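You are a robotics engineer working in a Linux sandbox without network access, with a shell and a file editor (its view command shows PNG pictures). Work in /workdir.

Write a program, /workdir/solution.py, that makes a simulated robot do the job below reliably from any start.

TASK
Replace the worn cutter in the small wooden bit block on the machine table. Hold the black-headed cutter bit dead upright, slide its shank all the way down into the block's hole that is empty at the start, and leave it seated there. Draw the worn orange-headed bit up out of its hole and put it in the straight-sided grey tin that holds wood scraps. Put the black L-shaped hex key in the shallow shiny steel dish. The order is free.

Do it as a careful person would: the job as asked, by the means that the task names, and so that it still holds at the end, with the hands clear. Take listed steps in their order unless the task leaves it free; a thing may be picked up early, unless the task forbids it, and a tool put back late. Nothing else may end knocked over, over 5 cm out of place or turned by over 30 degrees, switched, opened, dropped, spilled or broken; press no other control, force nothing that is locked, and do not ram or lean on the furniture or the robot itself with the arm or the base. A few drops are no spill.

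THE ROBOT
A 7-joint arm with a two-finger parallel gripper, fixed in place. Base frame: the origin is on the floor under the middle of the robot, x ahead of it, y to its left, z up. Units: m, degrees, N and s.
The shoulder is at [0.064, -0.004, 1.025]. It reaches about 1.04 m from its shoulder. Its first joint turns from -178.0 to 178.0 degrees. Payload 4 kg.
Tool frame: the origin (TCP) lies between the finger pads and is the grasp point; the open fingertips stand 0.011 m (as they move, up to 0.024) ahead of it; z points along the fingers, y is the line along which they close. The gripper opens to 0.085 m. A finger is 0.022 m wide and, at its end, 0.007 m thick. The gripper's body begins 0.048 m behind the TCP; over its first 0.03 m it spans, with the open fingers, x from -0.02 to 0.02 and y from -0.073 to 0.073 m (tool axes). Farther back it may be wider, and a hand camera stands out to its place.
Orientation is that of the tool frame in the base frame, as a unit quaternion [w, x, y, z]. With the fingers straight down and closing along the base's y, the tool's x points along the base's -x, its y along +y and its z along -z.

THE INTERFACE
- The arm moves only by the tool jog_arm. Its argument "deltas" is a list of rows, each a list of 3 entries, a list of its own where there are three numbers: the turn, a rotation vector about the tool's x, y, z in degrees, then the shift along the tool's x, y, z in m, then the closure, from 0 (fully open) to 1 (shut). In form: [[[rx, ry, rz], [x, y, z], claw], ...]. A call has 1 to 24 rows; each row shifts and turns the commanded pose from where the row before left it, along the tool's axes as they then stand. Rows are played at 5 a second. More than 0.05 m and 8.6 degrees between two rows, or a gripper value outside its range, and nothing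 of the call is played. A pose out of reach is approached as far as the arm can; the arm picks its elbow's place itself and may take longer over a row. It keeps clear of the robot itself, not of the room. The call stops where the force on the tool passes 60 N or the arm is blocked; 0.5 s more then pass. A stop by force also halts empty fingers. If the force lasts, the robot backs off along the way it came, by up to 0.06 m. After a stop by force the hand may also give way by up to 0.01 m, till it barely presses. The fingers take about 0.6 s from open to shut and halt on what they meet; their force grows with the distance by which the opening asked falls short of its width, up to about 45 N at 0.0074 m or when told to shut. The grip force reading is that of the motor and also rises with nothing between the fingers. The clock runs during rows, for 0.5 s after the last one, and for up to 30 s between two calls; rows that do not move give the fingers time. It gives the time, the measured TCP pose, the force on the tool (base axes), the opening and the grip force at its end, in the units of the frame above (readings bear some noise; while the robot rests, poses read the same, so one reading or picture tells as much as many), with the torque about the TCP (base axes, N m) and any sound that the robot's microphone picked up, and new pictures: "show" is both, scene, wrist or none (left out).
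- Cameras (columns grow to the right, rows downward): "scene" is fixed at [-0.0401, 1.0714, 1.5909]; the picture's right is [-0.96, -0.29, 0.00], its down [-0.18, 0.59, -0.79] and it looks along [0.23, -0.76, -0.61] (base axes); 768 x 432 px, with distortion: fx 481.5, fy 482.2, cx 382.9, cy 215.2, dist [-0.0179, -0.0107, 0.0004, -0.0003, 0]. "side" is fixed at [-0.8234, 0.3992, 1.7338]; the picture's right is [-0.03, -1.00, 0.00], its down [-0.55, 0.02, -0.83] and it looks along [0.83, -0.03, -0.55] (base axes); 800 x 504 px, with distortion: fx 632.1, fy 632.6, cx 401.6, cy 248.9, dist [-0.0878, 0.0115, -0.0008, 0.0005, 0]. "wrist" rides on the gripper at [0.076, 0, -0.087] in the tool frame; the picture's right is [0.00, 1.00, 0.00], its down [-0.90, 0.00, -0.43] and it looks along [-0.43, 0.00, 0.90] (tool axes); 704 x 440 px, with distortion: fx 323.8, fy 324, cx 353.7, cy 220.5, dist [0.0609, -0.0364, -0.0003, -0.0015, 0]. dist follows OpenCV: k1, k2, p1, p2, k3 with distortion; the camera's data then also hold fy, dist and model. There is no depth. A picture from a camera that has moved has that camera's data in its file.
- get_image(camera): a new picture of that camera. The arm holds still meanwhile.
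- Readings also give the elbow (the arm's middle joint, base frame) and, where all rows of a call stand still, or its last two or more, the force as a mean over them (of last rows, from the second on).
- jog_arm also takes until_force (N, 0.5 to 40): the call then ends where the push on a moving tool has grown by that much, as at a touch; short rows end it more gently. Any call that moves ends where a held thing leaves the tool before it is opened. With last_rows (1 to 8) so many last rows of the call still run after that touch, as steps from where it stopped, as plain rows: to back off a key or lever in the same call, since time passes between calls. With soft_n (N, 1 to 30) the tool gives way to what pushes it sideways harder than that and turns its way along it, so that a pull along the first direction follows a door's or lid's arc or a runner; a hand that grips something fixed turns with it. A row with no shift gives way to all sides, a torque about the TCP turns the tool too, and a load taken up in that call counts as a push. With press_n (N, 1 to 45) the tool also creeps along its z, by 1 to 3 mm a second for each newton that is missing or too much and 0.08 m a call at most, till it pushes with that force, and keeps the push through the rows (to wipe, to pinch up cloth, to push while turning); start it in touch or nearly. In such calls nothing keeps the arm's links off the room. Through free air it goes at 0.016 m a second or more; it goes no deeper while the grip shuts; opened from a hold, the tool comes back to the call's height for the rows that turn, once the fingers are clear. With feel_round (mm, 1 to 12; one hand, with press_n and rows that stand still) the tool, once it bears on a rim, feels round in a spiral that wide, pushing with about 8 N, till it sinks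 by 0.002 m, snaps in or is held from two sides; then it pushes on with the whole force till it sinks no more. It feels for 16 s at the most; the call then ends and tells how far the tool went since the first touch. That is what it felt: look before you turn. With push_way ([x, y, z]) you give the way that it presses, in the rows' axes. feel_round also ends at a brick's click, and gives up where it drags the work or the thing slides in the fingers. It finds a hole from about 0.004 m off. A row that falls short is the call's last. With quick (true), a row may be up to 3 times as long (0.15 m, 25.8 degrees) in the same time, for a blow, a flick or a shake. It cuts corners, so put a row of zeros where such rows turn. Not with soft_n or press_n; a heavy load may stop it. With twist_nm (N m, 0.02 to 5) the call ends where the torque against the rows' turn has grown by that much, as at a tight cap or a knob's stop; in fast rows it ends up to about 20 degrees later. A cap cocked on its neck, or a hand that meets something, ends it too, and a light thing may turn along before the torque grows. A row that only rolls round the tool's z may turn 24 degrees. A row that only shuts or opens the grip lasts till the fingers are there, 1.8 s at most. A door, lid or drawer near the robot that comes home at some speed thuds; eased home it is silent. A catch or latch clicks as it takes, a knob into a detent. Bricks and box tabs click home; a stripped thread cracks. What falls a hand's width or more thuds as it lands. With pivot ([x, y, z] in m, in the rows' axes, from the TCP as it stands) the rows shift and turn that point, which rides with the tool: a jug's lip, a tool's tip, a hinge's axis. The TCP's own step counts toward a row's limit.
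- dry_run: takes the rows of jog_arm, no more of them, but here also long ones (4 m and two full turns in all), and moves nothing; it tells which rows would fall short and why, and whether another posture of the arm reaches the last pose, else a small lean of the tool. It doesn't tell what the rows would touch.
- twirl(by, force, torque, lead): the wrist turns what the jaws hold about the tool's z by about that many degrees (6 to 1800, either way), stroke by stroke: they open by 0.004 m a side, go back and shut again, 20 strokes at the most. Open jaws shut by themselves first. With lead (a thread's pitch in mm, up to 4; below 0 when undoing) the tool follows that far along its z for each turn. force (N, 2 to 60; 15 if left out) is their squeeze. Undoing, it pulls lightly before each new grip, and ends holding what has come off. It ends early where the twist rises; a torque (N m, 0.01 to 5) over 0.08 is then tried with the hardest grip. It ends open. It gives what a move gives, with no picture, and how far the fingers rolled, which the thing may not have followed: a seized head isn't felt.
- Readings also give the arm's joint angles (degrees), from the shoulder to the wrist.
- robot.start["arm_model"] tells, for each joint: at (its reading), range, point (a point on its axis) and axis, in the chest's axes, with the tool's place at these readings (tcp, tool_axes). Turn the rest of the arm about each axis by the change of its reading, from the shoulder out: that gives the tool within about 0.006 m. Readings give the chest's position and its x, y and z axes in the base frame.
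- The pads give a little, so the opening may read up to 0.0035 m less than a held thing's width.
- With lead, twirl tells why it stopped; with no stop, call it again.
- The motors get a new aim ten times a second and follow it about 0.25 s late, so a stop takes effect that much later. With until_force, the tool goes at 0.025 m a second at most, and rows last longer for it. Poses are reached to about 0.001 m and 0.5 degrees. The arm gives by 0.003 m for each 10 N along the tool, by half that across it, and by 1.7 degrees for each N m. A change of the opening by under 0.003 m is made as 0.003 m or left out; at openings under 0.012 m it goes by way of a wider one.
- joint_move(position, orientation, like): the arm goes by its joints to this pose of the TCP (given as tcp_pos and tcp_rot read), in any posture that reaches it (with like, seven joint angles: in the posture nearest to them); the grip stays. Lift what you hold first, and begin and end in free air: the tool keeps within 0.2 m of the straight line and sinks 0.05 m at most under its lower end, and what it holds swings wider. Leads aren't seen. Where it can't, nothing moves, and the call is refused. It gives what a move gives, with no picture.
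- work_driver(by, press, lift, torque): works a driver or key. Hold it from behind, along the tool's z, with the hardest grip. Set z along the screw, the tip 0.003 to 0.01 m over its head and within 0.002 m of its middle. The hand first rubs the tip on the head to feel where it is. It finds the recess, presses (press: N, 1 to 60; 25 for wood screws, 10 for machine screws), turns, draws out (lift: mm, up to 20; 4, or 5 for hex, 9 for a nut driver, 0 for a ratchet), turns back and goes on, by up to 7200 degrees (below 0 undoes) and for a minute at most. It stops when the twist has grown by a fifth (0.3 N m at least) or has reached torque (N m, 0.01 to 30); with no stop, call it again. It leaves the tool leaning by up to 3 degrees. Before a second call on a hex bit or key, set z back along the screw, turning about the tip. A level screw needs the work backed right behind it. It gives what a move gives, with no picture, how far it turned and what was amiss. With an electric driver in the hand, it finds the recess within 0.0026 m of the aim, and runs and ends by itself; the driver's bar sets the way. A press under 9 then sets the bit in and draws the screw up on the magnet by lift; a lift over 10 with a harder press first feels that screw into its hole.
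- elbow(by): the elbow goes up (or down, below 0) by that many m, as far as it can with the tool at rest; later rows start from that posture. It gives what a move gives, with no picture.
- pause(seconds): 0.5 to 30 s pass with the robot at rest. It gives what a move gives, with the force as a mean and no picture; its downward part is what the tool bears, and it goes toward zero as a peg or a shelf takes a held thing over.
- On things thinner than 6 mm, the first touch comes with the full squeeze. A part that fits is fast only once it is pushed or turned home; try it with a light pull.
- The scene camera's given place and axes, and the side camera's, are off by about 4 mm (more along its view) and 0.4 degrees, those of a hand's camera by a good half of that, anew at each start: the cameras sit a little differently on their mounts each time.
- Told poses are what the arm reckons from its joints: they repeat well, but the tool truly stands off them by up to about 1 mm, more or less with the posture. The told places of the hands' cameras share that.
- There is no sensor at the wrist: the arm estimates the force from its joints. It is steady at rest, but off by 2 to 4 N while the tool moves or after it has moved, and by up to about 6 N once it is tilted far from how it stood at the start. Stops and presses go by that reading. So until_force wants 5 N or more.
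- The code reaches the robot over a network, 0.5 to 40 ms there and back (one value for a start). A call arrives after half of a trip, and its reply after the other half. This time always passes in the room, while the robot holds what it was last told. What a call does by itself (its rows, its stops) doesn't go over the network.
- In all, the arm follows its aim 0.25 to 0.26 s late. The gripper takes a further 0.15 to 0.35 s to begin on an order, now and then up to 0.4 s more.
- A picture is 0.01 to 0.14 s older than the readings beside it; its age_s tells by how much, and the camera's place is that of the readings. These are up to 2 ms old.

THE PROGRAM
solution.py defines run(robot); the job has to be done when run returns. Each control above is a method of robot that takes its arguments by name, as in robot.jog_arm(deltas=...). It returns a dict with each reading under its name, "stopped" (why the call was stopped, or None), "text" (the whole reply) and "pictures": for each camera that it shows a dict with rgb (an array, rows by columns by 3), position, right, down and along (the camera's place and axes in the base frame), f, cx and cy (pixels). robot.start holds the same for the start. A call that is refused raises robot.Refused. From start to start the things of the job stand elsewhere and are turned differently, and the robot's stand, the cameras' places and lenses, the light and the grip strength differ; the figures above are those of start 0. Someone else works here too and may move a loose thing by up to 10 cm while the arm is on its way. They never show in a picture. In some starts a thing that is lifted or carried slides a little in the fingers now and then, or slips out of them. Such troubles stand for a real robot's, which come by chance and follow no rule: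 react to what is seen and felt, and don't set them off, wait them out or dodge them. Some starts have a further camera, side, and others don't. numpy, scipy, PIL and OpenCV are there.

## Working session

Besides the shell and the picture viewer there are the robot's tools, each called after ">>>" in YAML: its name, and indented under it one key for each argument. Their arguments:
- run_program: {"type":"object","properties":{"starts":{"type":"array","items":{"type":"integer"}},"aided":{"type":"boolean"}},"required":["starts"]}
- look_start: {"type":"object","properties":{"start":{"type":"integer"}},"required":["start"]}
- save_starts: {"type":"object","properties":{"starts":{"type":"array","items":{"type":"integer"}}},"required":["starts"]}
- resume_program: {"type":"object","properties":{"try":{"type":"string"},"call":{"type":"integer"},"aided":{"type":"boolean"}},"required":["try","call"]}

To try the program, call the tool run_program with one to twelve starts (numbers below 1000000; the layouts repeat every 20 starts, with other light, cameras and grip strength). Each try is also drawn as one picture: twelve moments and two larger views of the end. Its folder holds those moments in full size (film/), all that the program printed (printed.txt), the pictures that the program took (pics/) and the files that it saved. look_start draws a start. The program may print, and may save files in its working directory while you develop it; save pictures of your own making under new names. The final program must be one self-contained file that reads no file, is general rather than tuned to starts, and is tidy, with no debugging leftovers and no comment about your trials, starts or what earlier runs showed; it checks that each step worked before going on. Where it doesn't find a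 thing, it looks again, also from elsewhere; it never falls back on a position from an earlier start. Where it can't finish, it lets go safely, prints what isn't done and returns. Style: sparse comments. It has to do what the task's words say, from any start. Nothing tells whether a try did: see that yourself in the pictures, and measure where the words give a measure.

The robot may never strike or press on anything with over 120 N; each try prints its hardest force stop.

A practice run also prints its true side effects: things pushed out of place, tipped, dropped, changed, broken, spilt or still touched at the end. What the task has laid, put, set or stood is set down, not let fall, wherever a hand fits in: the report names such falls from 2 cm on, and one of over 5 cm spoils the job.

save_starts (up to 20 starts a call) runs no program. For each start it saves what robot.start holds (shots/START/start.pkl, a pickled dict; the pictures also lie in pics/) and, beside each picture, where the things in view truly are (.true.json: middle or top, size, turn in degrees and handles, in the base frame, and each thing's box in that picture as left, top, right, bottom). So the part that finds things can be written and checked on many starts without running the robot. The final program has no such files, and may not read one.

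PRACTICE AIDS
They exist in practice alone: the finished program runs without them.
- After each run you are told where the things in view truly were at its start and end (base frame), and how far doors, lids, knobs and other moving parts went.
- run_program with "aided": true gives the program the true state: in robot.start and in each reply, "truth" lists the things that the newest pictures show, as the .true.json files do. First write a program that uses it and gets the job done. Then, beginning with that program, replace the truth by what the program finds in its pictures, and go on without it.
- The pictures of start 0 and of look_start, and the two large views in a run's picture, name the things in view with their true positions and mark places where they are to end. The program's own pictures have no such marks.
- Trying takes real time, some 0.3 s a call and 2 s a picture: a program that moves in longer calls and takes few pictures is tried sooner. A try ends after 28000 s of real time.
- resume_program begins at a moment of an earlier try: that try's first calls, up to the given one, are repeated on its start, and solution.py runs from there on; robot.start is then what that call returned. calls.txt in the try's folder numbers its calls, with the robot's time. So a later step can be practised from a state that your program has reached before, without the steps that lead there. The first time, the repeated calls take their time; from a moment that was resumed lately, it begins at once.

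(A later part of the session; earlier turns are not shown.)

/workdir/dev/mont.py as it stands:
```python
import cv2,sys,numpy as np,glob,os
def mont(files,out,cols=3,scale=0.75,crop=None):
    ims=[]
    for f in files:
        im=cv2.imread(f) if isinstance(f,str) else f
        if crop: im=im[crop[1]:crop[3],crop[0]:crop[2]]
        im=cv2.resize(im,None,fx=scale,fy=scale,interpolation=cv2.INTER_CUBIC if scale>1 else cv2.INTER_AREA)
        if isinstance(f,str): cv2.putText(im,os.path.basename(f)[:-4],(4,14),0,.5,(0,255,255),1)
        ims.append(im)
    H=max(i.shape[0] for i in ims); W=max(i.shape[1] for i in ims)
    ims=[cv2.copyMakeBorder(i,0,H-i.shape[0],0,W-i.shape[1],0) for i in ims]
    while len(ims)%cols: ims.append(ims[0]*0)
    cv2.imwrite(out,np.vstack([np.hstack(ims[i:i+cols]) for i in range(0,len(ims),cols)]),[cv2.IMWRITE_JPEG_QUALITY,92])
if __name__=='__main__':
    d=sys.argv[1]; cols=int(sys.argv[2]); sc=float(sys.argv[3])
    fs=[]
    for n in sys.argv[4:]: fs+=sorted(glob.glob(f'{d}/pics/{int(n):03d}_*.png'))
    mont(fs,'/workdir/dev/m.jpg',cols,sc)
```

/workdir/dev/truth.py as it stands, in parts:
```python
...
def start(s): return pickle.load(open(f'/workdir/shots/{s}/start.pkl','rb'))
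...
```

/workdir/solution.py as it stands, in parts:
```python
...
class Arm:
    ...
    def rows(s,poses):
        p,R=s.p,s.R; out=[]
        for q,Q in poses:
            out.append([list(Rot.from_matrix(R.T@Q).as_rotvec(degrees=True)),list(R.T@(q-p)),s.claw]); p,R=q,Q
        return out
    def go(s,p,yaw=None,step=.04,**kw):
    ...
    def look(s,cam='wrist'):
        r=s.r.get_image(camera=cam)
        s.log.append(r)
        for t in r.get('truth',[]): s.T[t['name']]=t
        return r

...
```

View /workdir/dev/m.jpg

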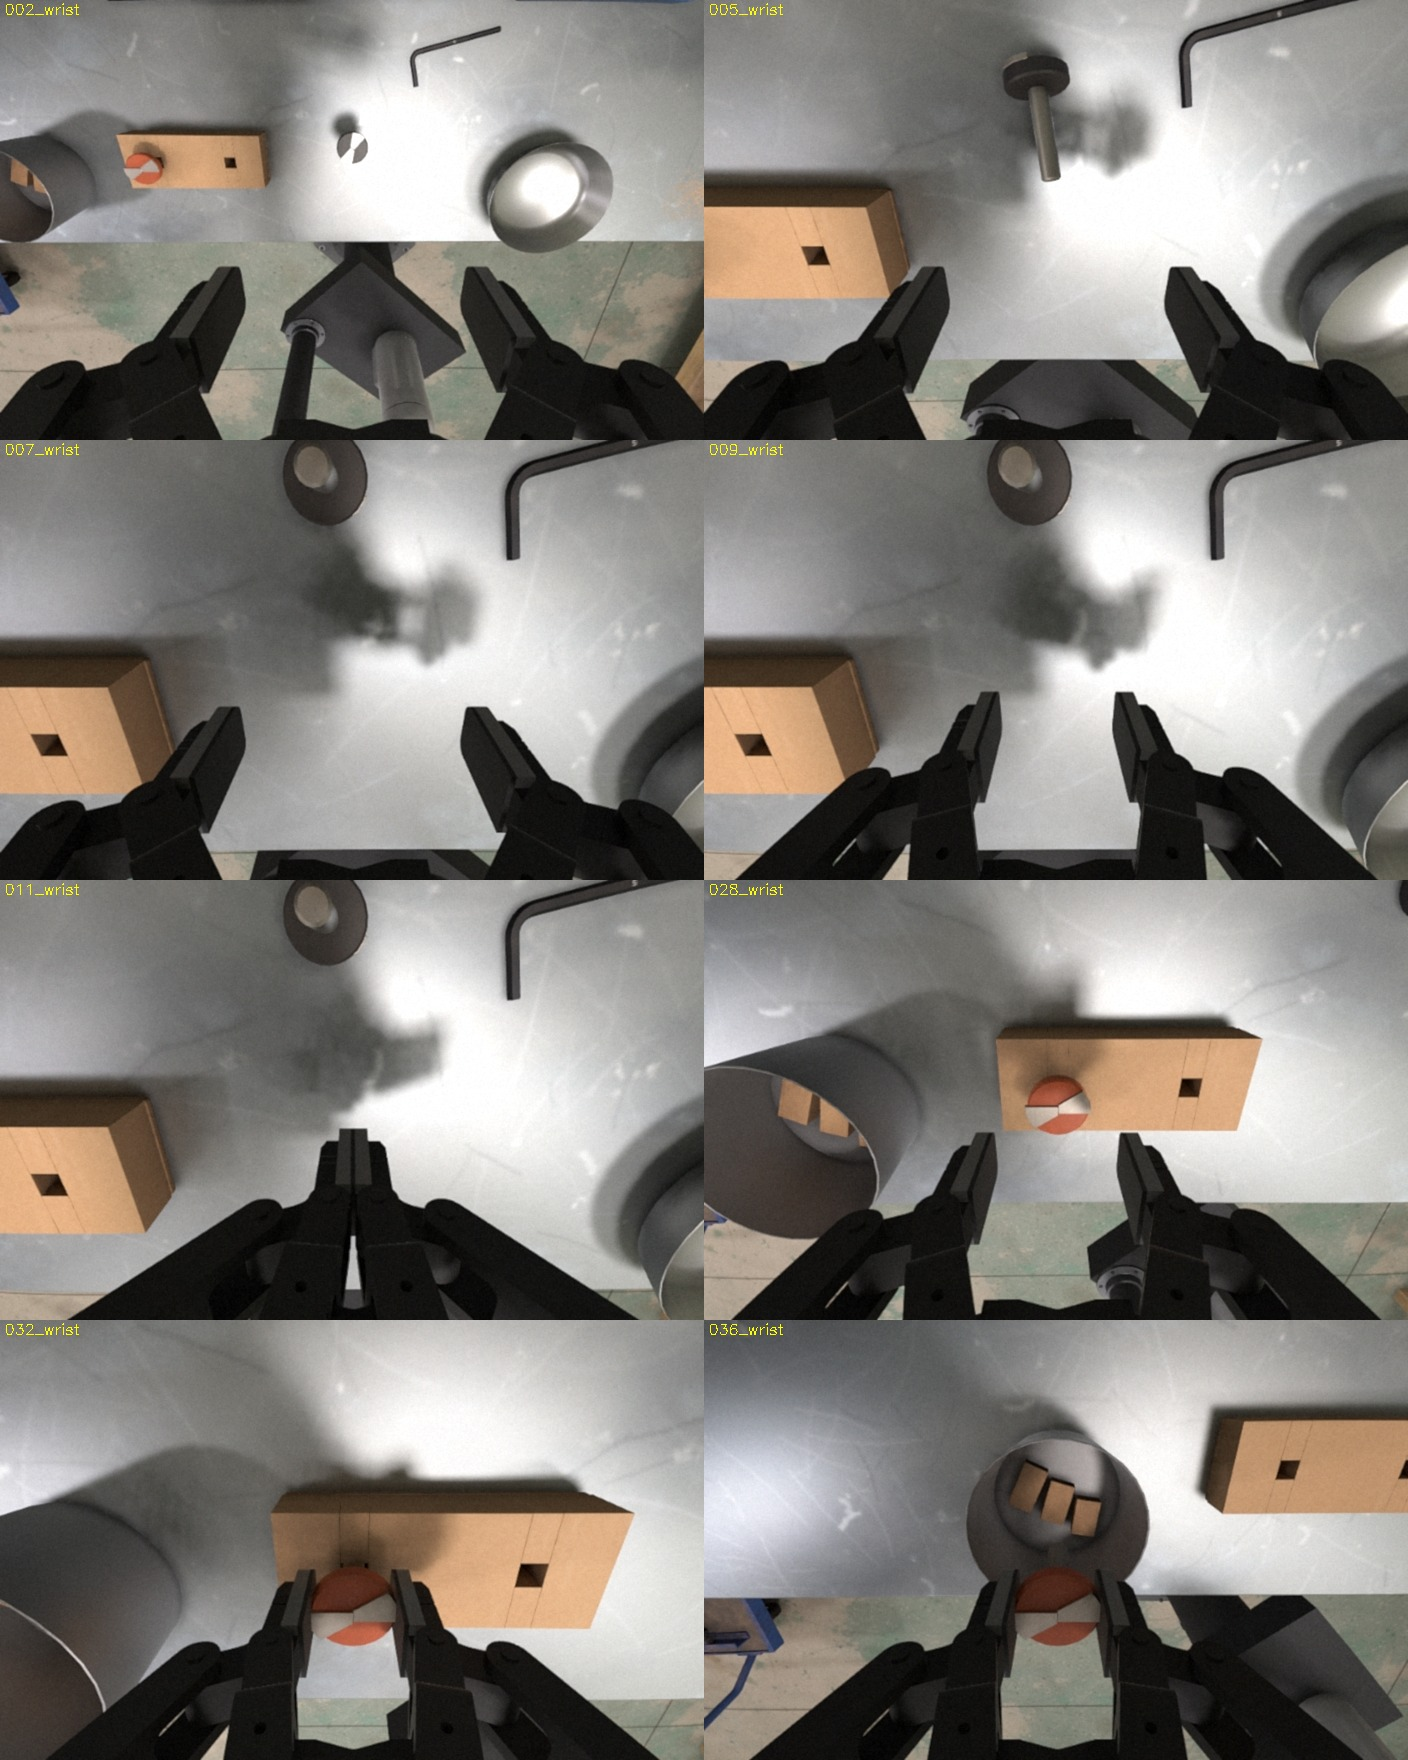

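```bash
cd /workdir; python3 -c "
import pickle
L=pickle.load(open('runs/002_start0/log.pkl','rb'))
for i,r in enumerate(L):
    for t in r['truth']:
        if 'bit' in t['name'] and 'hole' not in t['name'] or 'hex' in t['name']: print(i,r['taken'] if i==0 else '',t['name'][:10],t['centre'],t['size'],t['yaw'],t['tilt'],t['foot_top_z'],t.get('handles'))
" | head -70; ls runs/002_start0/film runs; cat runs/002_start0/pics/005_wrist.json; python3 dev/mont.py runs/002_start0 2 0.9 46 49 51 55 57 59
```

```text
0  right-turn [0.343, 0.423, 0.927] [0.033, 0.033, 0.054] 2.0 0 [0.9, 0.954] None
0  left-turni [0.174, 0.561, 0.933] [0.033, 0.033, 0.054] -45.0 0 [0.906, 0.96] None
0  hex key [0.481, 0.405, 0.902] [0.095, 0.036, 0.005] 149.0 0 [0.9, 0.905] [[0.497, 0.413, 0.902]]
0  bit block [0.203, 0.533, 0.916] [0.15, 0.06, 0.032] -45.0 0 [0.9, 0.932] None
1  right-turn [0.377, 0.468, 0.93] [0.033, 0.033, 0.054] -66.0 127 [0.895, 0.964] None
1  left-turni [0.174, 0.561, 0.933] [0.033, 0.033, 0.054] -45.0 0 [0.906, 0.96] None
1  hex key [0.481, 0.405, 0.902] [0.095, 0.036, 0.005] 149.0 0 [0.9, 0.905] [[0.497, 0.413, 0.902]]
1  bit block [0.203, 0.533, 0.916] [0.15, 0.06, 0.032] -45.0 0 [0.9, 0.932] None
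runs:
002_start0

runs/002_start0/film:
00_0s.png
01_6s.png
02_10s.png
03_10s.png
04_15s.png
05_21s.png
06_29s.png
07_35s.png
08_40s.png
09_40s.png
10_48s.png
11_50s.png
{"position": [0.3978, 0.4777, 1.0862], "right": [0.7087, -0.7055, -0.0009], "down": [-0.6353, -0.6388, 0.4339], "along": [-0.3068, -0.307, -0.901], "f": 323.8, "cx": 353.7, "cy": 220.5, "fy": 324.0, "dist": [0.0609, -0.0364, -0.0003, -0.0015, 0], "model": "radial", "age_s": 0.034}
```

View /workdir/dev/m.jpg

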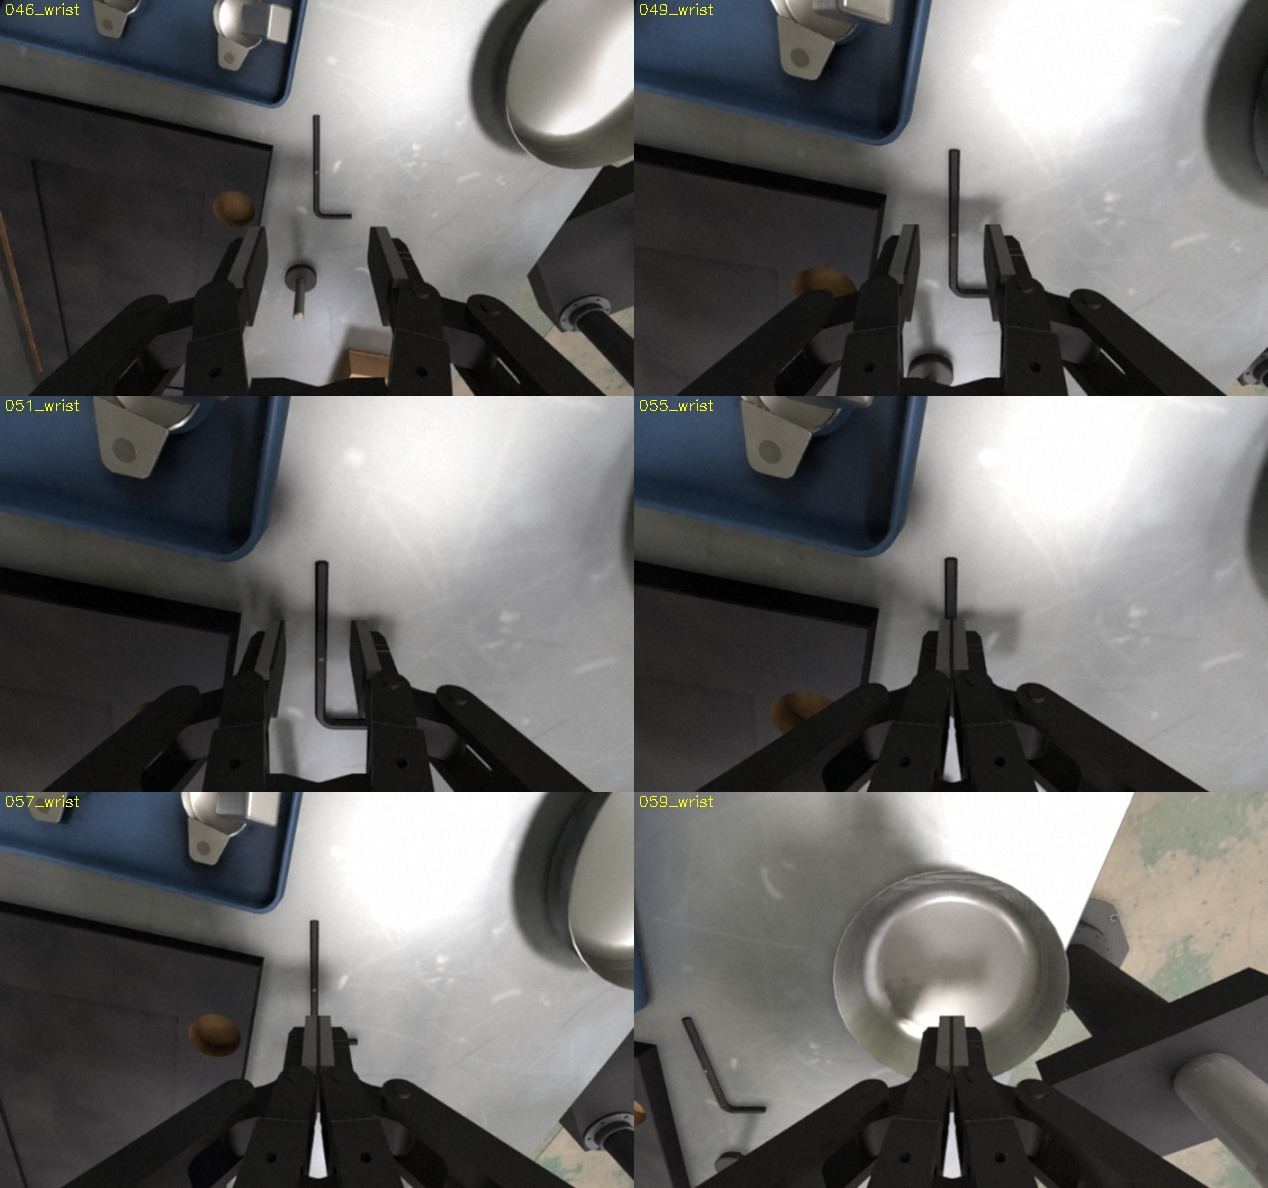

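```bash
cd /workdir; python3 - <<'E'
s=open('solution.py').read()
open('dev/lib0.py','w').write(s[:s.index('def run')])
E
cp dev/lib0.py solution.py; cat >> solution.py <<'E'
def run(robot):
    a=Arm(robot)
    for t in robot.start['truth']: a.T[t['name']]=t
    b=np.array(a.T['right-turning cup bit']['centre'])
    yaw=np.degrees(np.arctan2(b[1],b[0]))
    def rep():
        r=a.look()
        print([(t['name'][:10],t['centre'],t['yaw'],t['tilt']) for t in r['truth'] if t['name'] in('right-turning cup bit','hex key')])
    for z in (1.2,1.15,1.12,1.09,1.06,1.03,1.0,1.0,.98):
        a.go([b[0],b[1],z],yaw); rep()
E
```

```text
(no output)
```

>>> run_program:
  starts: [0,3]
  aided: true

```text
start 0: the program ran to its end; ended at 11 s after 18 calls; force stops 0; side effects: none; picture: runs/003_start0/film.png
truly, at the start (base frame, m): right-turning cup bit middle [0.343, 0.423, 0.927], turned 2.0 degrees; right hole of the bit block top [0.231, 0.504, 0.906], turned -45.0 degrees; left-turning cup bit middle [0.174, 0.561, 0.933], turned -45.0 degrees; scrap tin middle [0.05, 0.647, 0.935], turned -64.0 degrees; hex key middle [0.481, 0.405, 0.902], turned 149.0 degrees; screw dish middle [0.46, 0.209, 0.918], turned 104.0 degrees; bit block middle [0.203, 0.533, 0.916], turned -45.0 degrees; hinge arm middle [0.595, 0.39, 0.94], turned to -0.0 degrees (shut 0.0, open 100.0); cup hinge middle [0.608, 0.403, 0.91], turned -43.0 degrees; hinge arm middle [0.654, 0.332, 0.94], turned to -0.0 degrees (shut 0.0, open 100.0)
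truly, at the end (base frame, m): right-turning cup bit middle [0.343, 0.423, 0.927], turned 2.0 degrees; right hole of the bit block top [0.231, 0.504, 0.906], turned -45.0 degrees; left-turning cup bit middle [0.174, 0.561, 0.933], turned -45.0 degrees; scrap tin middle [0.05, 0.647, 0.935], turned -64.0 degrees; hex key middle [0.481, 0.405, 0.902], turned 149.0 degrees; screw dish middle [0.46, 0.209, 0.918], turned 104.0 degrees; bit block middle [0.203, 0.533, 0.916], turned -45.0 degrees; hinge arm middle [0.595, 0.39, 0.94], turned to -0.0 degrees (shut 0.0, open 100.0); bored door panel middle [0.475, 0.642, 0.909], turned -44.0 degrees; cup hinge middle [0.608, 0.403, 0.91], turned -43.0 degrees; hinge arm middle [0.651, 0.445, 0.94], turned to -0.0 degrees (shut 0.0, open 100.0); hinge arm middle [0.654, 0.332, 0.94], turned to -0.0 degrees (shut 0.0, open 100.0); cup hinge middle [0.663, 0.458, 0.91], turned -41.0 degrees; cup hinge middle [0.667, 0.344, 0.91], turned -48.0 degrees; scrap block middle [0.057, 0.624, 0.91], turned -144.0 degrees; hinge tray middle [0.701, 0.437, 0.914], turned -45.0 degrees
truly, parts that move: hinge arm turns from 0 (shut) to 100 (open) degrees: -0 at the start, -0 to -0 on the way, -0 at the end; hinge arm turns from 0 (shut) to 100 (open) degrees: -0 at the start, -0 to -0 on the way, -0 at the end; hinge arm turns from 0 (shut) to 100 (open) degrees: -0 at the start, -0 to -0 on the way, -0 at the end; air valve lever turns from 0 (shut) to 90 (open) degrees: 90 at the start, 90 to 90 on the way, 90 at the end; pressure knob turns from 0 (shut) to 180 (open) degrees: 120 at the start, 120 to 120 on the way, 120 at the end; emergency stop button slides from 0 (shut) to 12 (open) mm: 0 at the start, 0 to 0 on the way, 0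 at the end; hinge arm turns from 0 (shut) to 100 (open) degrees: -0 at the start, -0 to -0 on the way, -0 at the end
go [0.343 0.423 1.2  ] 50.962278405386165 err [0.  0.1 0.4] [-0.1  -0.05  0.12] None [61.2, 31.9, 14.7, 34.4, -8.4, 114.4, -1.0] [-1.2, 0.0, -0.5] 0.0851 4.0
[('right-turn', [0.343, 0.423, 0.927], 2.0, 0), ('hex key', [0.481, 0.405, 0.902], 149.0, 0)]
go [0.343 0.423 1.15 ] 50.962278405386165 err [ 0.  -0.3 -0.8] [-0.1  -0.05  0.12] None [62.8, 28.6, 14.2, 49.9, -6.8, 102.3, -0.6] [-0.4, -0.3, 0.6] 0.0851 4.9
[('right-turn', [0.343, 0.423, 0.927], 2.0, 0), ('hex key', [0.481, 0.405, 0.902], 149.0, 0)]
go [0.343 0.423 1.12 ] 50.962278405386165 err [0.2 0.1 0.6] [ 0.36  0.04 -0.4 ] None [63.0, 27.6, 13.8, 56.8, -6.7, 96.0, -0.8] [-0.7, -0.3, 0.9] 0.0851 5.8
[('right-turn', [0.343, 0.423, 0.927], 2.0, 0), ('hex key', [0.481, 0.405, 0.902], 149.0, 0)]
go [0.343 0.423 1.09 ] 50.962278405386165 err [-0.1  0.   0. ] [-0.1  -0.05  0.12] None [63.4, 27.6, 13.4, 62.4, -6.1, 90.7, -0.5] [-0.2, 0.4, 1.3] 0.0851 6.7
[('right-turn', [0.343, 0.423, 0.927], 2.0, 0), ('hex key', [0.481, 0.405, 0.902], 149.0, 0)]
go [0.343 0.423 1.06 ] 50.962278405386165 err [-0.1  0.3  0. ] [-0.1  -0.05  0.12] None [63.5, 27.9, 13.0, 67.5, -6.0, 85.4, -0.4] [-0.9, -0.1, 1.1] 0.0851 7.6
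[('right-turn', [0.343, 0.423, 0.927], 2.0, 0), ('hex key', [0.481, 0.405, 0.902], 149.0, 0)]
go [0.343 0.423 1.03 ] 50.962278405386165 err [-0.2 -0.2  0.7] [-0.1  -0.05  0.12] None [64.7, 28.4, 14.6, 72.2, -6.9, 80.3, 0.5] [0.1, -0.1, 0.9] 0.0851 8.4
[('right-turn', [0.343, 0.423, 0.927], 2.0, 0), ('hex key', [0.481, 0.405, 0.902], 149.0, 0)]
go [0.343 0.423 1.   ] 50.962278405386165 err [ 0.   0.2 -0.7] [ 0.36  0.3  -0.4 ] None [64.3, 29.3, 14.1, 76.6, -7.4, 74.8, 0.5] [0.7, 0.4, -0.5] 0.0851 9.1
[('right-turn', [0.343, 0.423, 0.927], 2.0, 0), ('hex key', [0.481, 0.405, 0.902], 149.0, 0)]
go [0.343 0.423 1.   ] 50.962278405386165 err [-0.1  0.1 -0.1] [-0.1  -0.05  0.12] None [64.5, 29.5, 14.0, 76.2, -7.0, 75.3, 0.7] [0.0, 0.2, -0.6] 0.0851 9.9
[('right-turn', [0.343, 0.423, 0.927], 2.0, 0), ('hex key', [0.481, 0.405, 0.902], 149.0, 0)]
go [0.343 0.423 0.98 ] 50.962278405386165 err [-0.1 -0.5  0.5] [-0.26  0.    0.12] None [64.4, 30.2, 13.7, 78.6, -7.1, 72.2, 0.8] [0.5, -0.6, 0.1] 0.0851 10.6
[('right-turn', [0.343, 0.423, 0.927], 2.0, 0), ('hex key', [0.481, 0.405, 0.902], 149.0, 0)]

start 3: the program ran to its end; ended at 11 s after 18 calls; force stops 0; side effects: none; picture: runs/003_start3/film.png
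truly, at the start (base frame, m): right-turning cup bit middle [0.361, 0.116, 0.927], turned -165.0 degrees; right hole of the bit block top [0.366, 0.21, 0.906], turned -90.0 degrees; left-turning cup bit middle [0.366, 0.29, 0.933], turned -90.0 degrees; scrap tin middle [0.433, 0.557, 0.935], turned 174.0 degrees; hex key middle [0.445, 0.032, 0.902], turned -122.0 degrees; screw dish middle [0.393, -0.263, 0.918], turned 12.0 degrees; bit block middle [0.366, 0.25, 0.916], turned -90.0 degrees; bored door panel middle [0.636, 0.135, 0.909], turned -89.0 degrees
truly, at the end (base frame, m): right-turning cup bit middle [0.361, 0.116, 0.927], turned -165.0 degrees; right hole of the bit block top [0.366, 0.21, 0.906], turned -90.0 degrees; left-turning cup bit middle [0.366, 0.29, 0.933], turned -90.0 degrees; scrap tin middle [0.433, 0.557, 0.935], turned 174.0 degrees; hex key middle [0.445, 0.032, 0.902], turned -122.0 degrees; screw dish middle [0.393, -0.263, 0.918], turned 12.0 degrees; bit block middle [0.366, 0.25, 0.916], turned -90.0 degrees; bored door panel middle [0.636, 0.135, 0.909], turned -89.0 degrees; hinge arm middle [0.543, -0.129, 0.94], turned to -0.0 degrees (shut 0.0, open 100.0); cup hinge middle [0.561, -0.128, 0.91], turned -88.0 degrees; hinge arm middle [0.621, -0.129, 0.94], turned to -0.0 degrees (shut 0.0, open 100.0); hinge arm middle [0.543, -0.211, 0.94], turned to -0.0 degrees (shut 0.0, open 100.0); cup hinge middle [0.639, -0.128, 0.91], turned -86.0 degrees; cup hinge middle [0.561, -0.212, 0.91], turned -93.0 degrees; hinge tray middle [0.651, -0.17, 0.914], turned -90.0 degrees; hinge arm middle [0.699, -0.128, 0.94], turned to -0.0 degrees (shut 0.0, open 100.0)
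truly, parts that move: hinge arm turns from 0 (shut) to 100 (open) degrees: -0 at the start, -0 to -0 on the way, -0 at the end; hinge arm turns from 0 (shut) to 100 (open) degrees: -0 at the start, -0 to -0 on the way, -0 at the end; hinge arm turns from 0 (shut) to 100 (open) degrees: -0 at the start, -0 to -0 on the way, -0 at the end; hinge arm turns from 0 (shut) to 100 (open) degrees: -0 at the start, -0 to -0 on the way, -0 at the end; hinge arm turns from 0 (shut) to 100 (open) degrees: -0 at the start, -0 to -0 on the way, -0 at the end
go [0.361 0.116 1.2  ] 17.81375120116558 err [-0.3  0.1 -0.4] [0.11 0.02 0.02] None [27.7, 1.8, 7.4, 76.5, -0.3, 101.7, -2.6] [0.0, 0.7, -0.3] 0.0851 4.8
[('right-turn', [0.361, 0.116, 0.927], -165.0, 0), ('hex key', [0.445, 0.032, 0.902], -122.0, 0)]
go [0.361 0.116 1.15 ] 17.81375120116558 err [-0.2 -1.5  0. ] [0.1  0.13 0.24] None [27.3, 1.0, 6.9, 86.5, -0.2, 92.7, -2.3] [-1.0, -1.0, 0.3] 0.0851 5.8
[('right-turn', [0.361, 0.116, 0.927], -165.0, 0), ('hex key', [0.445, 0.032, 0.902], -122.0, 0)]
go [0.361 0.116 1.12 ] 17.81375120116558 err [ 0.5  0.8 -0.2] [-0.45 -0.07 -0.09] None [27.5, 1.2, 6.3, 91.7, 0.3, 87.2, -3.5] [0.4, -0.9, 0.7] 0.0851 6.5
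[('right-turn', [0.361, 0.116, 0.927], -165.0, 0), ('hex key', [0.445, 0.032, 0.902], -122.0, 0)]
go [0.361 0.116 1.09 ] 17.81375120116558 err [-0.4  0.7  0.1] [-0.08 -0.24 -0.09] None [27.1, 1.3, 6.2, 97.1, -0.1, 81.4, -3.1] [0.2, 0.9, -0.3] 0.0851 7.3
[('right-turn', [0.361, 0.116, 0.927], -165.0, 0), ('hex key', [0.445, 0.032, 0.902], -122.0, 0)]
go [0.361 0.116 1.06 ] 17.81375120116558 err [ 0.3 -0.6 -0.7] [ 0.06  0.36 -0.09] None [26.6, 2.4, 6.3, 101.6, -0.5, 76.3, -2.4] [0.0, 0.0, 0.5] 0.0851 8.1
[('right-turn', [0.361, 0.116, 0.927], -165.0, 0), ('hex key', [0.445, 0.032, 0.902], -122.0, 0)]
go [0.361 0.116 1.03 ] 17.81375120116558 err [-0.1  0.8  0.2] [ 0.05 -0.34  0.02] None [26.7, 3.2, 5.9, 106.3, -0.3, 70.2, -2.9] [0.0, -0.2, 0.1] 0.0851 8.9
[('right-turn', [0.361, 0.116, 0.927], -165.0, 0), ('hex key', [0.445, 0.032, 0.902], -122.0, 0)]
go [0.361 0.116 1.   ] 17.81375120116558 err [-0.1 -0.8  0.4] [0.1  0.13 0.02] None [26.0, 5.1, 6.0, 110.2, -0.8, 64.9, -1.9] [1.2, 0.4, -0.4] 0.0851 9.8
[('right-turn', [0.361, 0.116, 0.927], -165.0, 0), ('hex key', [0.445, 0.032, 0.902], -122.0, 0)]
go [0.361 0.116 1.   ] 17.81375120116558 err [0.2 0.3 0.6] [0.23 0.04 0.02] None [26.1, 5.1, 6.0, 110.1, -0.8, 64.9, -2.1] [1.3, 0.1, -0.7] 0.0851 10.6
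[('right-turn', [0.361, 0.116, 0.927], -165.0, 0), ('hex key', [0.445, 0.032, 0.902], -122.0, 0)]
go [0.361 0.116 0.98 ] 17.81375120116558 err [-0.4  0.  -1.1] [0.1  0.13 0.02] None [25.9, 6.5, 5.8, 112.9, -1.0, 60.7, -1.9] [-0.2, 0.2, 0.6] 0.0851 11.4
[('right-turn', [0.361, 0.116, 0.927], -165.0, 0), ('hex key', [0.445, 0.032, 0.902], -122.0, 0)]
```

```bash
cd /workdir; cp dev/lib0.py solution.py; cat >> solution.py <<'E'
def run(robot):
    a=Arm(robot)
    for t in robot.start['truth']: a.T[t['name']]=t
    b=np.array(a.T['right-turning cup bit']['centre'])
    def rep():
        r=a.look()
        print([(t['name'][:10],t['centre'],t['yaw'],t['tilt']) for t in r['truth'] if t['name'] in('right-turning cup bit','hex key')])
    a.go([b[0],b[1],1.2],45); rep()
    a.go([b[0],b[1],1.0],45); rep()
    a.go([b[0],b[1],1.0],45); rep()
E
```

```text
(no output)
```

>>> run_program:
  starts: [0,20]
  aided: true

```text
start 0: the program ran to its end; ended at 6 s after 6 calls; force stops 0; side effects: none; picture: runs/004_start0/film.png
truly, at the start (base frame, m): right-turning cup bit middle [0.343, 0.423, 0.927], turned 2.0 degrees; right hole of the bit block top [0.231, 0.504, 0.906], turned -45.0 degrees; left-turning cup bit middle [0.174, 0.561, 0.933], turned -45.0 degrees; scrap tin middle [0.05, 0.647, 0.935], turned -64.0 degrees; hex key middle [0.481, 0.405, 0.902], turned 149.0 degrees; screw dish middle [0.46, 0.209, 0.918], turned 104.0 degrees; bit block middle [0.203, 0.533, 0.916], turned -45.0 degrees; hinge arm middle [0.595, 0.39, 0.94], turned to -0.0 degrees (shut 0.0, open 100.0); cup hinge middle [0.608, 0.403, 0.91], turned -43.0 degrees; hinge arm middle [0.654, 0.332, 0.94], turned to -0.0 degrees (shut 0.0, open 100.0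)
truly, at the end (base frame, m): right-turning cup bit middle [0.343, 0.423, 0.927], turned 2.0 degrees; right hole of the bit block top [0.231, 0.504, 0.906], turned -45.0 degrees; left-turning cup bit middle [0.174, 0.561, 0.933], turned -45.0 degrees; scrap tin middle [0.05, 0.647, 0.935], turned -64.0 degrees; hex key middle [0.481, 0.405, 0.902], turned 149.0 degrees; screw dish middle [0.46, 0.209, 0.918], turned 104.0 degrees; bit block middle [0.203, 0.533, 0.916], turned -45.0 degrees; hinge arm middle [0.595, 0.39, 0.94], turned to -0.0 degrees (shut 0.0, open 100.0); bored door panel middle [0.475, 0.642, 0.909], turned -44.0 degrees; cup hinge middle [0.608, 0.403, 0.91], turned -43.0 degrees; hinge arm middle [0.651, 0.445, 0.94], turned to -0.0 degrees (shut 0.0, open 100.0); hinge arm middle [0.654, 0.332, 0.94], turned to -0.0 degrees (shut 0.0, open 100.0); cup hinge middle [0.663, 0.458, 0.91], turned -41.0 degrees; cup hinge middle [0.667, 0.344, 0.91], turned -48.0 degrees; scrap block middle [0.057, 0.624, 0.91], turned -144.0 degrees; hinge tray middle [0.701, 0.437, 0.914], turned -45.0 degrees
truly, parts that move: hinge arm turns from 0 (shut) to 100 (open) degrees: -0 at the start, -0 to -0 on the way, -0 at the end; hinge arm turns from 0 (shut) to 100 (open) degrees: -0 at the start, -0 to -0 on the way, -0 at the end; hinge arm turns from 0 (shut) to 100 (open) degrees: -0 at the start, -0 to -0 on the way, -0 at the end; air valve lever turns from 0 (shut) to 90 (open) degrees: 90 at the start, 90 to 90 on the way, 90 at the end; pressure knob turns from 0 (shut) to 180 (open) degrees: 120 at the start, 120 to 120 on the way, 120 at the end; emergency stop button slides from 0 (shut) to 12 (open) mm: 0 at the start, 0 to 0 on the way,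 0 at the end
go [0.343 0.423 1.2  ] 45 err [-0.1 -0.1  0.5] [-0.06 -0.15  0.03] None [61.7, 31.6, 15.5, 34.9, -8.6, 114.1, -6.9] [-1.0, -0.3, -0.5] 0.0851 4.0
[('right-turn', [0.343, 0.423, 0.927], 2.0, 0), ('hex key', [0.481, 0.405, 0.902], 149.0, 0)]
go [0.343 0.423 1.   ] 45 err [-0.3  0.3  0.1] [-0.09  0.21  0.03] None [64.9, 29.6, 14.8, 76.0, -7.6, 75.6, -4.9] [-0.2, -0.5, 1.0] 0.0851 5.7
[('right-turn', [0.343, 0.423, 0.927], 2.0, 0), ('hex key', [0.481, 0.405, 0.902], 149.0, 0)]
go [0.343 0.423 1.   ] 45 err [-0.6  0.1 -0.3] [ 0.03 -0.36  0.13] None [65.2, 29.2, 14.9, 76.7, -7.3, 74.9, -5.1] [-0.2, -1.0, 0.3] 0.0851 6.5
[('right-turn', [0.343, 0.423, 0.927], 2.0, 0), ('hex key', [0.481, 0.405, 0.902], 149.0, 0)]

start 20: the program ran to its end; ended at 6 s after 6 calls; force stops 0; side effects: none; picture: runs/004_start20/film.png
truly, at the start (base frame, m): right-turning cup bit middle [0.343, 0.423, 0.927], turned 2.0 degrees; right hole of the bit block top [0.231, 0.504, 0.906], turned -45.0 degrees; left-turning cup bit middle [0.174, 0.561, 0.933], turned -45.0 degrees; scrap tin middle [0.05, 0.647, 0.935], turned -64.0 degrees; hex key middle [0.481, 0.405, 0.902], turned 149.0 degrees; screw dish middle [0.46, 0.209, 0.918], turned 104.0 degrees; hinge arm middle [0.595, 0.39, 0.94], turned to -0.0 degrees (shut 0.0, open 100.0); hinge arm middle [0.654, 0.332, 0.94], turned to -0.0 degrees (shut 0.0, open 100.0)
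truly, at the end (base frame, m): right-turning cup bit middle [0.329, 0.351, 0.911], turned -1.0 degrees; right hole of the bit block top [0.231, 0.504, 0.906], turned -45.0 degrees; left-turning cup bit middle [0.174, 0.561, 0.933], turned -45.0 degrees; scrap tin middle [0.05, 0.647, 0.935], turned -64.0 degrees; hex key middle [0.481, 0.405, 0.902], turned 149.0 degrees; screw dish middle [0.46, 0.209, 0.918], turned 104.0 degrees; bit block middle [0.203, 0.533, 0.916], turned -45.0 degrees; hinge arm middle [0.595, 0.39, 0.94], turned to -0.0 degrees (shut 0.0, open 100.0); bored door panel middle [0.475, 0.642, 0.909], turned -44.0 degrees; cup hinge middle [0.608, 0.403, 0.91], turned -43.0 degrees; hinge arm middle [0.651, 0.445, 0.94], turned to -0.0 degrees (shut 0.0, open 100.0); hinge arm middle [0.654, 0.332, 0.94], turned to -0.0 degrees (shut 0.0, open 100.0); cup hinge middle [0.663, 0.458, 0.91], turned -41.0 degrees; cup hinge middle [0.667, 0.344, 0.91], turned -48.0 degrees; scrap block middle [0.057, 0.624, 0.91], turned -144.0 degrees; hinge tray middle [0.701, 0.437, 0.914], turned -45.0 degrees
truly, parts that move: hinge arm turns from 0 (shut) to 100 (open) degrees: -0 at the start, -0 to -0 on the way, -0 at the end; hinge arm turns from 0 (shut) to 100 (open) degrees: -0 at the start, -0 to -0 on the way, -0 at the end; hinge arm turns from 0 (shut) to 100 (open) degrees: -0 at the start, -0 to -0 on the way, -0 at the end; air valve lever turns from 0 (shut) to 90 (open) degrees: 90 at the start, 90 to 90 on the way, 90 at the end; pressure knob turns from 0 (shut) to 180 (open) degrees: 120 at the start, 120 to 120 on the way, 120 at the end; emergency stop button slides from 0 (shut) to 12 (open) mm: 0 at the start, 0 to 0 on the way, 0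 at the end
go [0.343 0.423 1.2  ] 45 err [-0.6 -0.3 -0.5] [-0.36 -0.03  0.18] None [63.6, 32.0, 21.0, 34.8, -11.8, 114.7, -5.3] [-0.1, -1.8, -0.4] 0.0852 4.0
[('right-turn', [0.343, 0.423, 0.927], 2.0, 0), ('hex key', [0.481, 0.405, 0.902], 149.0, 0)]
go [0.343 0.423 1.   ] 45 err [-0.3  0.9  0.2] [ 0.27  0.24 -0.33] None [68.0, 29.6, 20.2, 76.7, -10.6, 75.3, -2.8] [-0.2, -0.2, 0.9] 0.0852 5.5
[('right-turn', [0.336, 0.385, 0.916], -5.0, 80), ('hex key', [0.481, 0.405, 0.902], 149.0, 0)]
go [0.343 0.423 1.   ] 45 err [0.2 0.5 0.4] [ 0.19 -0.17  0.18] None [68.3, 29.5, 20.3, 76.8, -10.1, 75.1, -2.7] [-1.0, 0.0, 1.0] 0.0852 6.3
[('right-turn', [0.329, 0.351, 0.911], -1.0, 76), ('hex key', [0.481, 0.405, 0.902], 149.0, 0)]
```

```bash
cd /workdir
cat > dev/lib1.py <<'E'
import numpy as np, pickle
from scipy.spatial.transform import Rotation as Rot

def wrap(a): return (a+180)%360-180
def attitude(yaw,lean=0.):
    return Rot.from_euler('ZY',[yaw,-lean],degrees=True).as_matrix()@np.diag([1.,-1,-1])
def az(q): return np.degrees(np.arctan2(q[1],q[0]-.06))
LOG=open('log.txt','w')
def say(*a): print(*a,file=LOG,flush=True)
class Arm:
    def __init__(s,robot):
        s.r=robot; s.claw=0.; s.take(robot.start); s.T={}; s.log=[]
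        for t in robot.start.get('truth',[]): s.T[t['name']]=t
    def take(s,d):
        s.d=d; s.p=np.array(d['tcp_pos']); w,x,y,z=d['tcp_rot']; s.R=Rot.from_quat([x,y,z,w]).as_matrix()
        s.yaw=np.degrees(np.arctan2(s.R[0,1],-s.R[1,1])); s.lean=np.degrees(np.arctan2(s.R[2,0],-s.R[2,2])); return d
    def go(s,p,yaw=None,lean=None,step=.04,turn=8,settle=1,**kw):
        p=np.array(p,float)
        yaw=s.yaw if yaw is None else yaw
        lean=s.lean if lean is None else lean
        d=wrap(yaw-s.yaw); j1=s.d['joint angles'][6]+d-wrap(az(p)-az(s.p))
        if abs(j1)>180: d-=360*np.sign(j1)
        n=int(max(1,np.ceil(np.linalg.norm(p-s.p)/step),np.ceil(np.hypot(d,lean-s.lean)/turn)))
        v=np.ones(n)
        if n>1 and not kw: v=np.convolve(v,[.3,.4,.3])
        t=np.cumsum(v)/v.sum()
        P,R=s.p,s.R; rows=[]
        for k in t:
            q,Q=s.p+(p-s.p)*k,attitude(s.yaw+d*k,s.lean+(lean-s.lean)*k)
            rows.append([list(Rot.from_matrix(R.T@Q).as_rotvec(degrees=True)),list(R.T@(q-P)),s.claw]); P,R=q,Q
        if not kw: rows+=[[[0,0,0],[0,0,0],s.claw]]*settle
        for i in range(0,len(rows),24):
            r=s.take(s.r.jog_arm(deltas=rows[i:i+24],**kw))
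            if r['stopped']: break
        say('go',np.round(p,4),round(yaw),round(lean),'err',np.round((s.p-p)*1000,1),np.round(Rot.from_matrix(s.R@attitude(yaw,lean).T).as_rotvec(degrees=True),1),(r['stopped'] or '')[:60],r['joint angles'],r['contact_force'],r['width'],r['time_s'],r.get('sound',''))
        return r
    def grip(s,w):
        s.claw=float(np.clip(1-w/.085,0,1))
        r=s.take(s.r.jog_arm(deltas=[[[0,0,0],[0,0,0],s.claw]]))
        say('grip',w,r['width'],r['gripper_force'],r['contact_force'],r['stopped'],r['time_s'])
    def look(s,tag='',cam='wrist'):
        r=s.r.get_image(camera=cam)
        s.log.append(dict(tag=tag,cam=cam,pic={k:v for k,v in r['pictures'][cam].items() if k!='rgb'},truth=r.get('truth'),p=s.p,R=s.R,width=s.d['width']))
        for t in r.get('truth',[]):
            o=s.T.get(t['name'])
            if o and 'centre' in t and t['name']!='scrap block' and 'hinge' not in t['name'] and 'panel' not in t['name'] and np.abs(np.subtract(o['centre'],t['centre'])).max()>.002: say('   moved',t['name'],t['centre'],t.get('yaw'),t.get('tilt'))
            s.T[t['name']]=t
        if not r.get('truth'): say('   no truth')
        pickle.dump(s.log,open('log.pkl','wb'))
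        return r
    def at(s,n): t=s.T[n]; return np.array(t.get('centre',t.get('top')))
    def survey(s):
        A=[-20,5,30,55,80]
        if az(s.p)>30: A=A[::-1]
        for a in A:
            s.go([.47*np.cos(np.radians(a)),.47*np.sin(np.radians(a)),1.24],a,20); s.look('survey')
B,O,H,TIN,K,D='right-turning cup bit','left-turning cup bit','right hole of the bit block','scrap tin','hex key','screw dish'
def xy(p,z): return np.array([p[0],p[1],z])
E
cp dev/lib1.py solution.py; cat >> solution.py <<'E'
def run(robot):
    a=Arm(robot)
    a.survey()
    Y=a.T[H]['yaw']+90
    a.go(xy(a.at(H),1.08),Y,0); a.look('block')
    a.go(xy(a.at(B),1.08),Y,0); r=a.look('bit')
    a.grip(.055)
    a.go(xy(a.at(B),1.0),Y,0); r=a.look('bit')
    if not r['truth'] or a.T[B]['tilt']>5:
        r=a.look('fallen')
        c=a.at(B)
        for d,y in (([0,0],Y),([.04,.0],Y+60),([0,.04],Y-60)):
            a.go(xy(a.at(B)+[*d,0],1.05),y,0); a.look('fallen')
        a.go(xy(a.at(B),1.2),Y,0); a.look('fallen')
    else:
        a.go(xy(a.at(B),.955),Y,0,step=.02); a.look('pregrip')
        a.grip(0); a.look('gripped')
        a.go(xy(a.p,1.0),Y,0,step=.02)
        h=a.at(H)
        a.go(xy(h+[.02*np.cos(np.radians(Y-90)),.02*np.sin(np.radians(Y-90)),0],.995),Y,0,step=.025); a.look('inhand')
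        a.go(xy(h,.992),Y,0); a.look('inhand')
        a.go(xy(h,.958),Y,0,step=.004,until_force=7); a.look('inserted')
        if a.p[2]<.966: a.grip(.05)
        a.go(xy(a.p,1.03),Y,0,step=.02); a.look('seated')
        a.grip(.055)
    a.go(xy(a.at(O),1.03),Y,0); a.look('orange')
    a.go(xy(a.at(O),.962),Y,0,step=.02); a.grip(0); a.look('orange gripped')
    a.go(xy(a.p,1.04),Y,0,step=.015)
    a.go(xy(a.at(TIN),1.04),Y,0,step=.025); a.look('tin')
    a.go(xy(a.at(TIN),.99),Y,0,step=.025)
    a.go(xy(a.at(TIN),.955),Y,0,step=.005,until_force=6)
    a.grip(.045)
    a.go(xy(a.p,1.05),Y,0,step=.02); a.look('in tin')
    a.grip(.025)
    ky=a.T[K]['yaw']; kh=a.T[K]['handles'][0]
    if abs(wrap(ky-az(kh)))>90: ky+=180
    a.go(xy(kh,1.05),ky,0); a.look('key')
    ky=a.T[K]['yaw']; kh=a.T[K]['handles'][0]
    if abs(wrap(ky-az(kh)))>90: ky+=180
    a.go(xy(kh,.99),ky,0); a.look('key')
    kh=a.T[K]['handles'][0]
    a.go(xy(kh,.935),ky,0)
    a.go(xy(kh,.915),ky,0,step=.003,until_force=6)
    a.go(a.p+[0,0,.001]); a.grip(0); a.look('key gripped')
    off=a.at(K)-a.p
    a.go(xy(a.p,1.0),step=.02)
    a.go(xy(a.at(D)-off,1.0),step=.025); a.look('dish')
    a.go(xy(a.at(D)-off,.945),step=.025)
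    a.go(xy(a.p,.92),step=.003,until_force=6)
    a.grip(.02)
    a.go(xy(a.p,1.05)); a.look('in dish')
E
```

```text
(no output)
```

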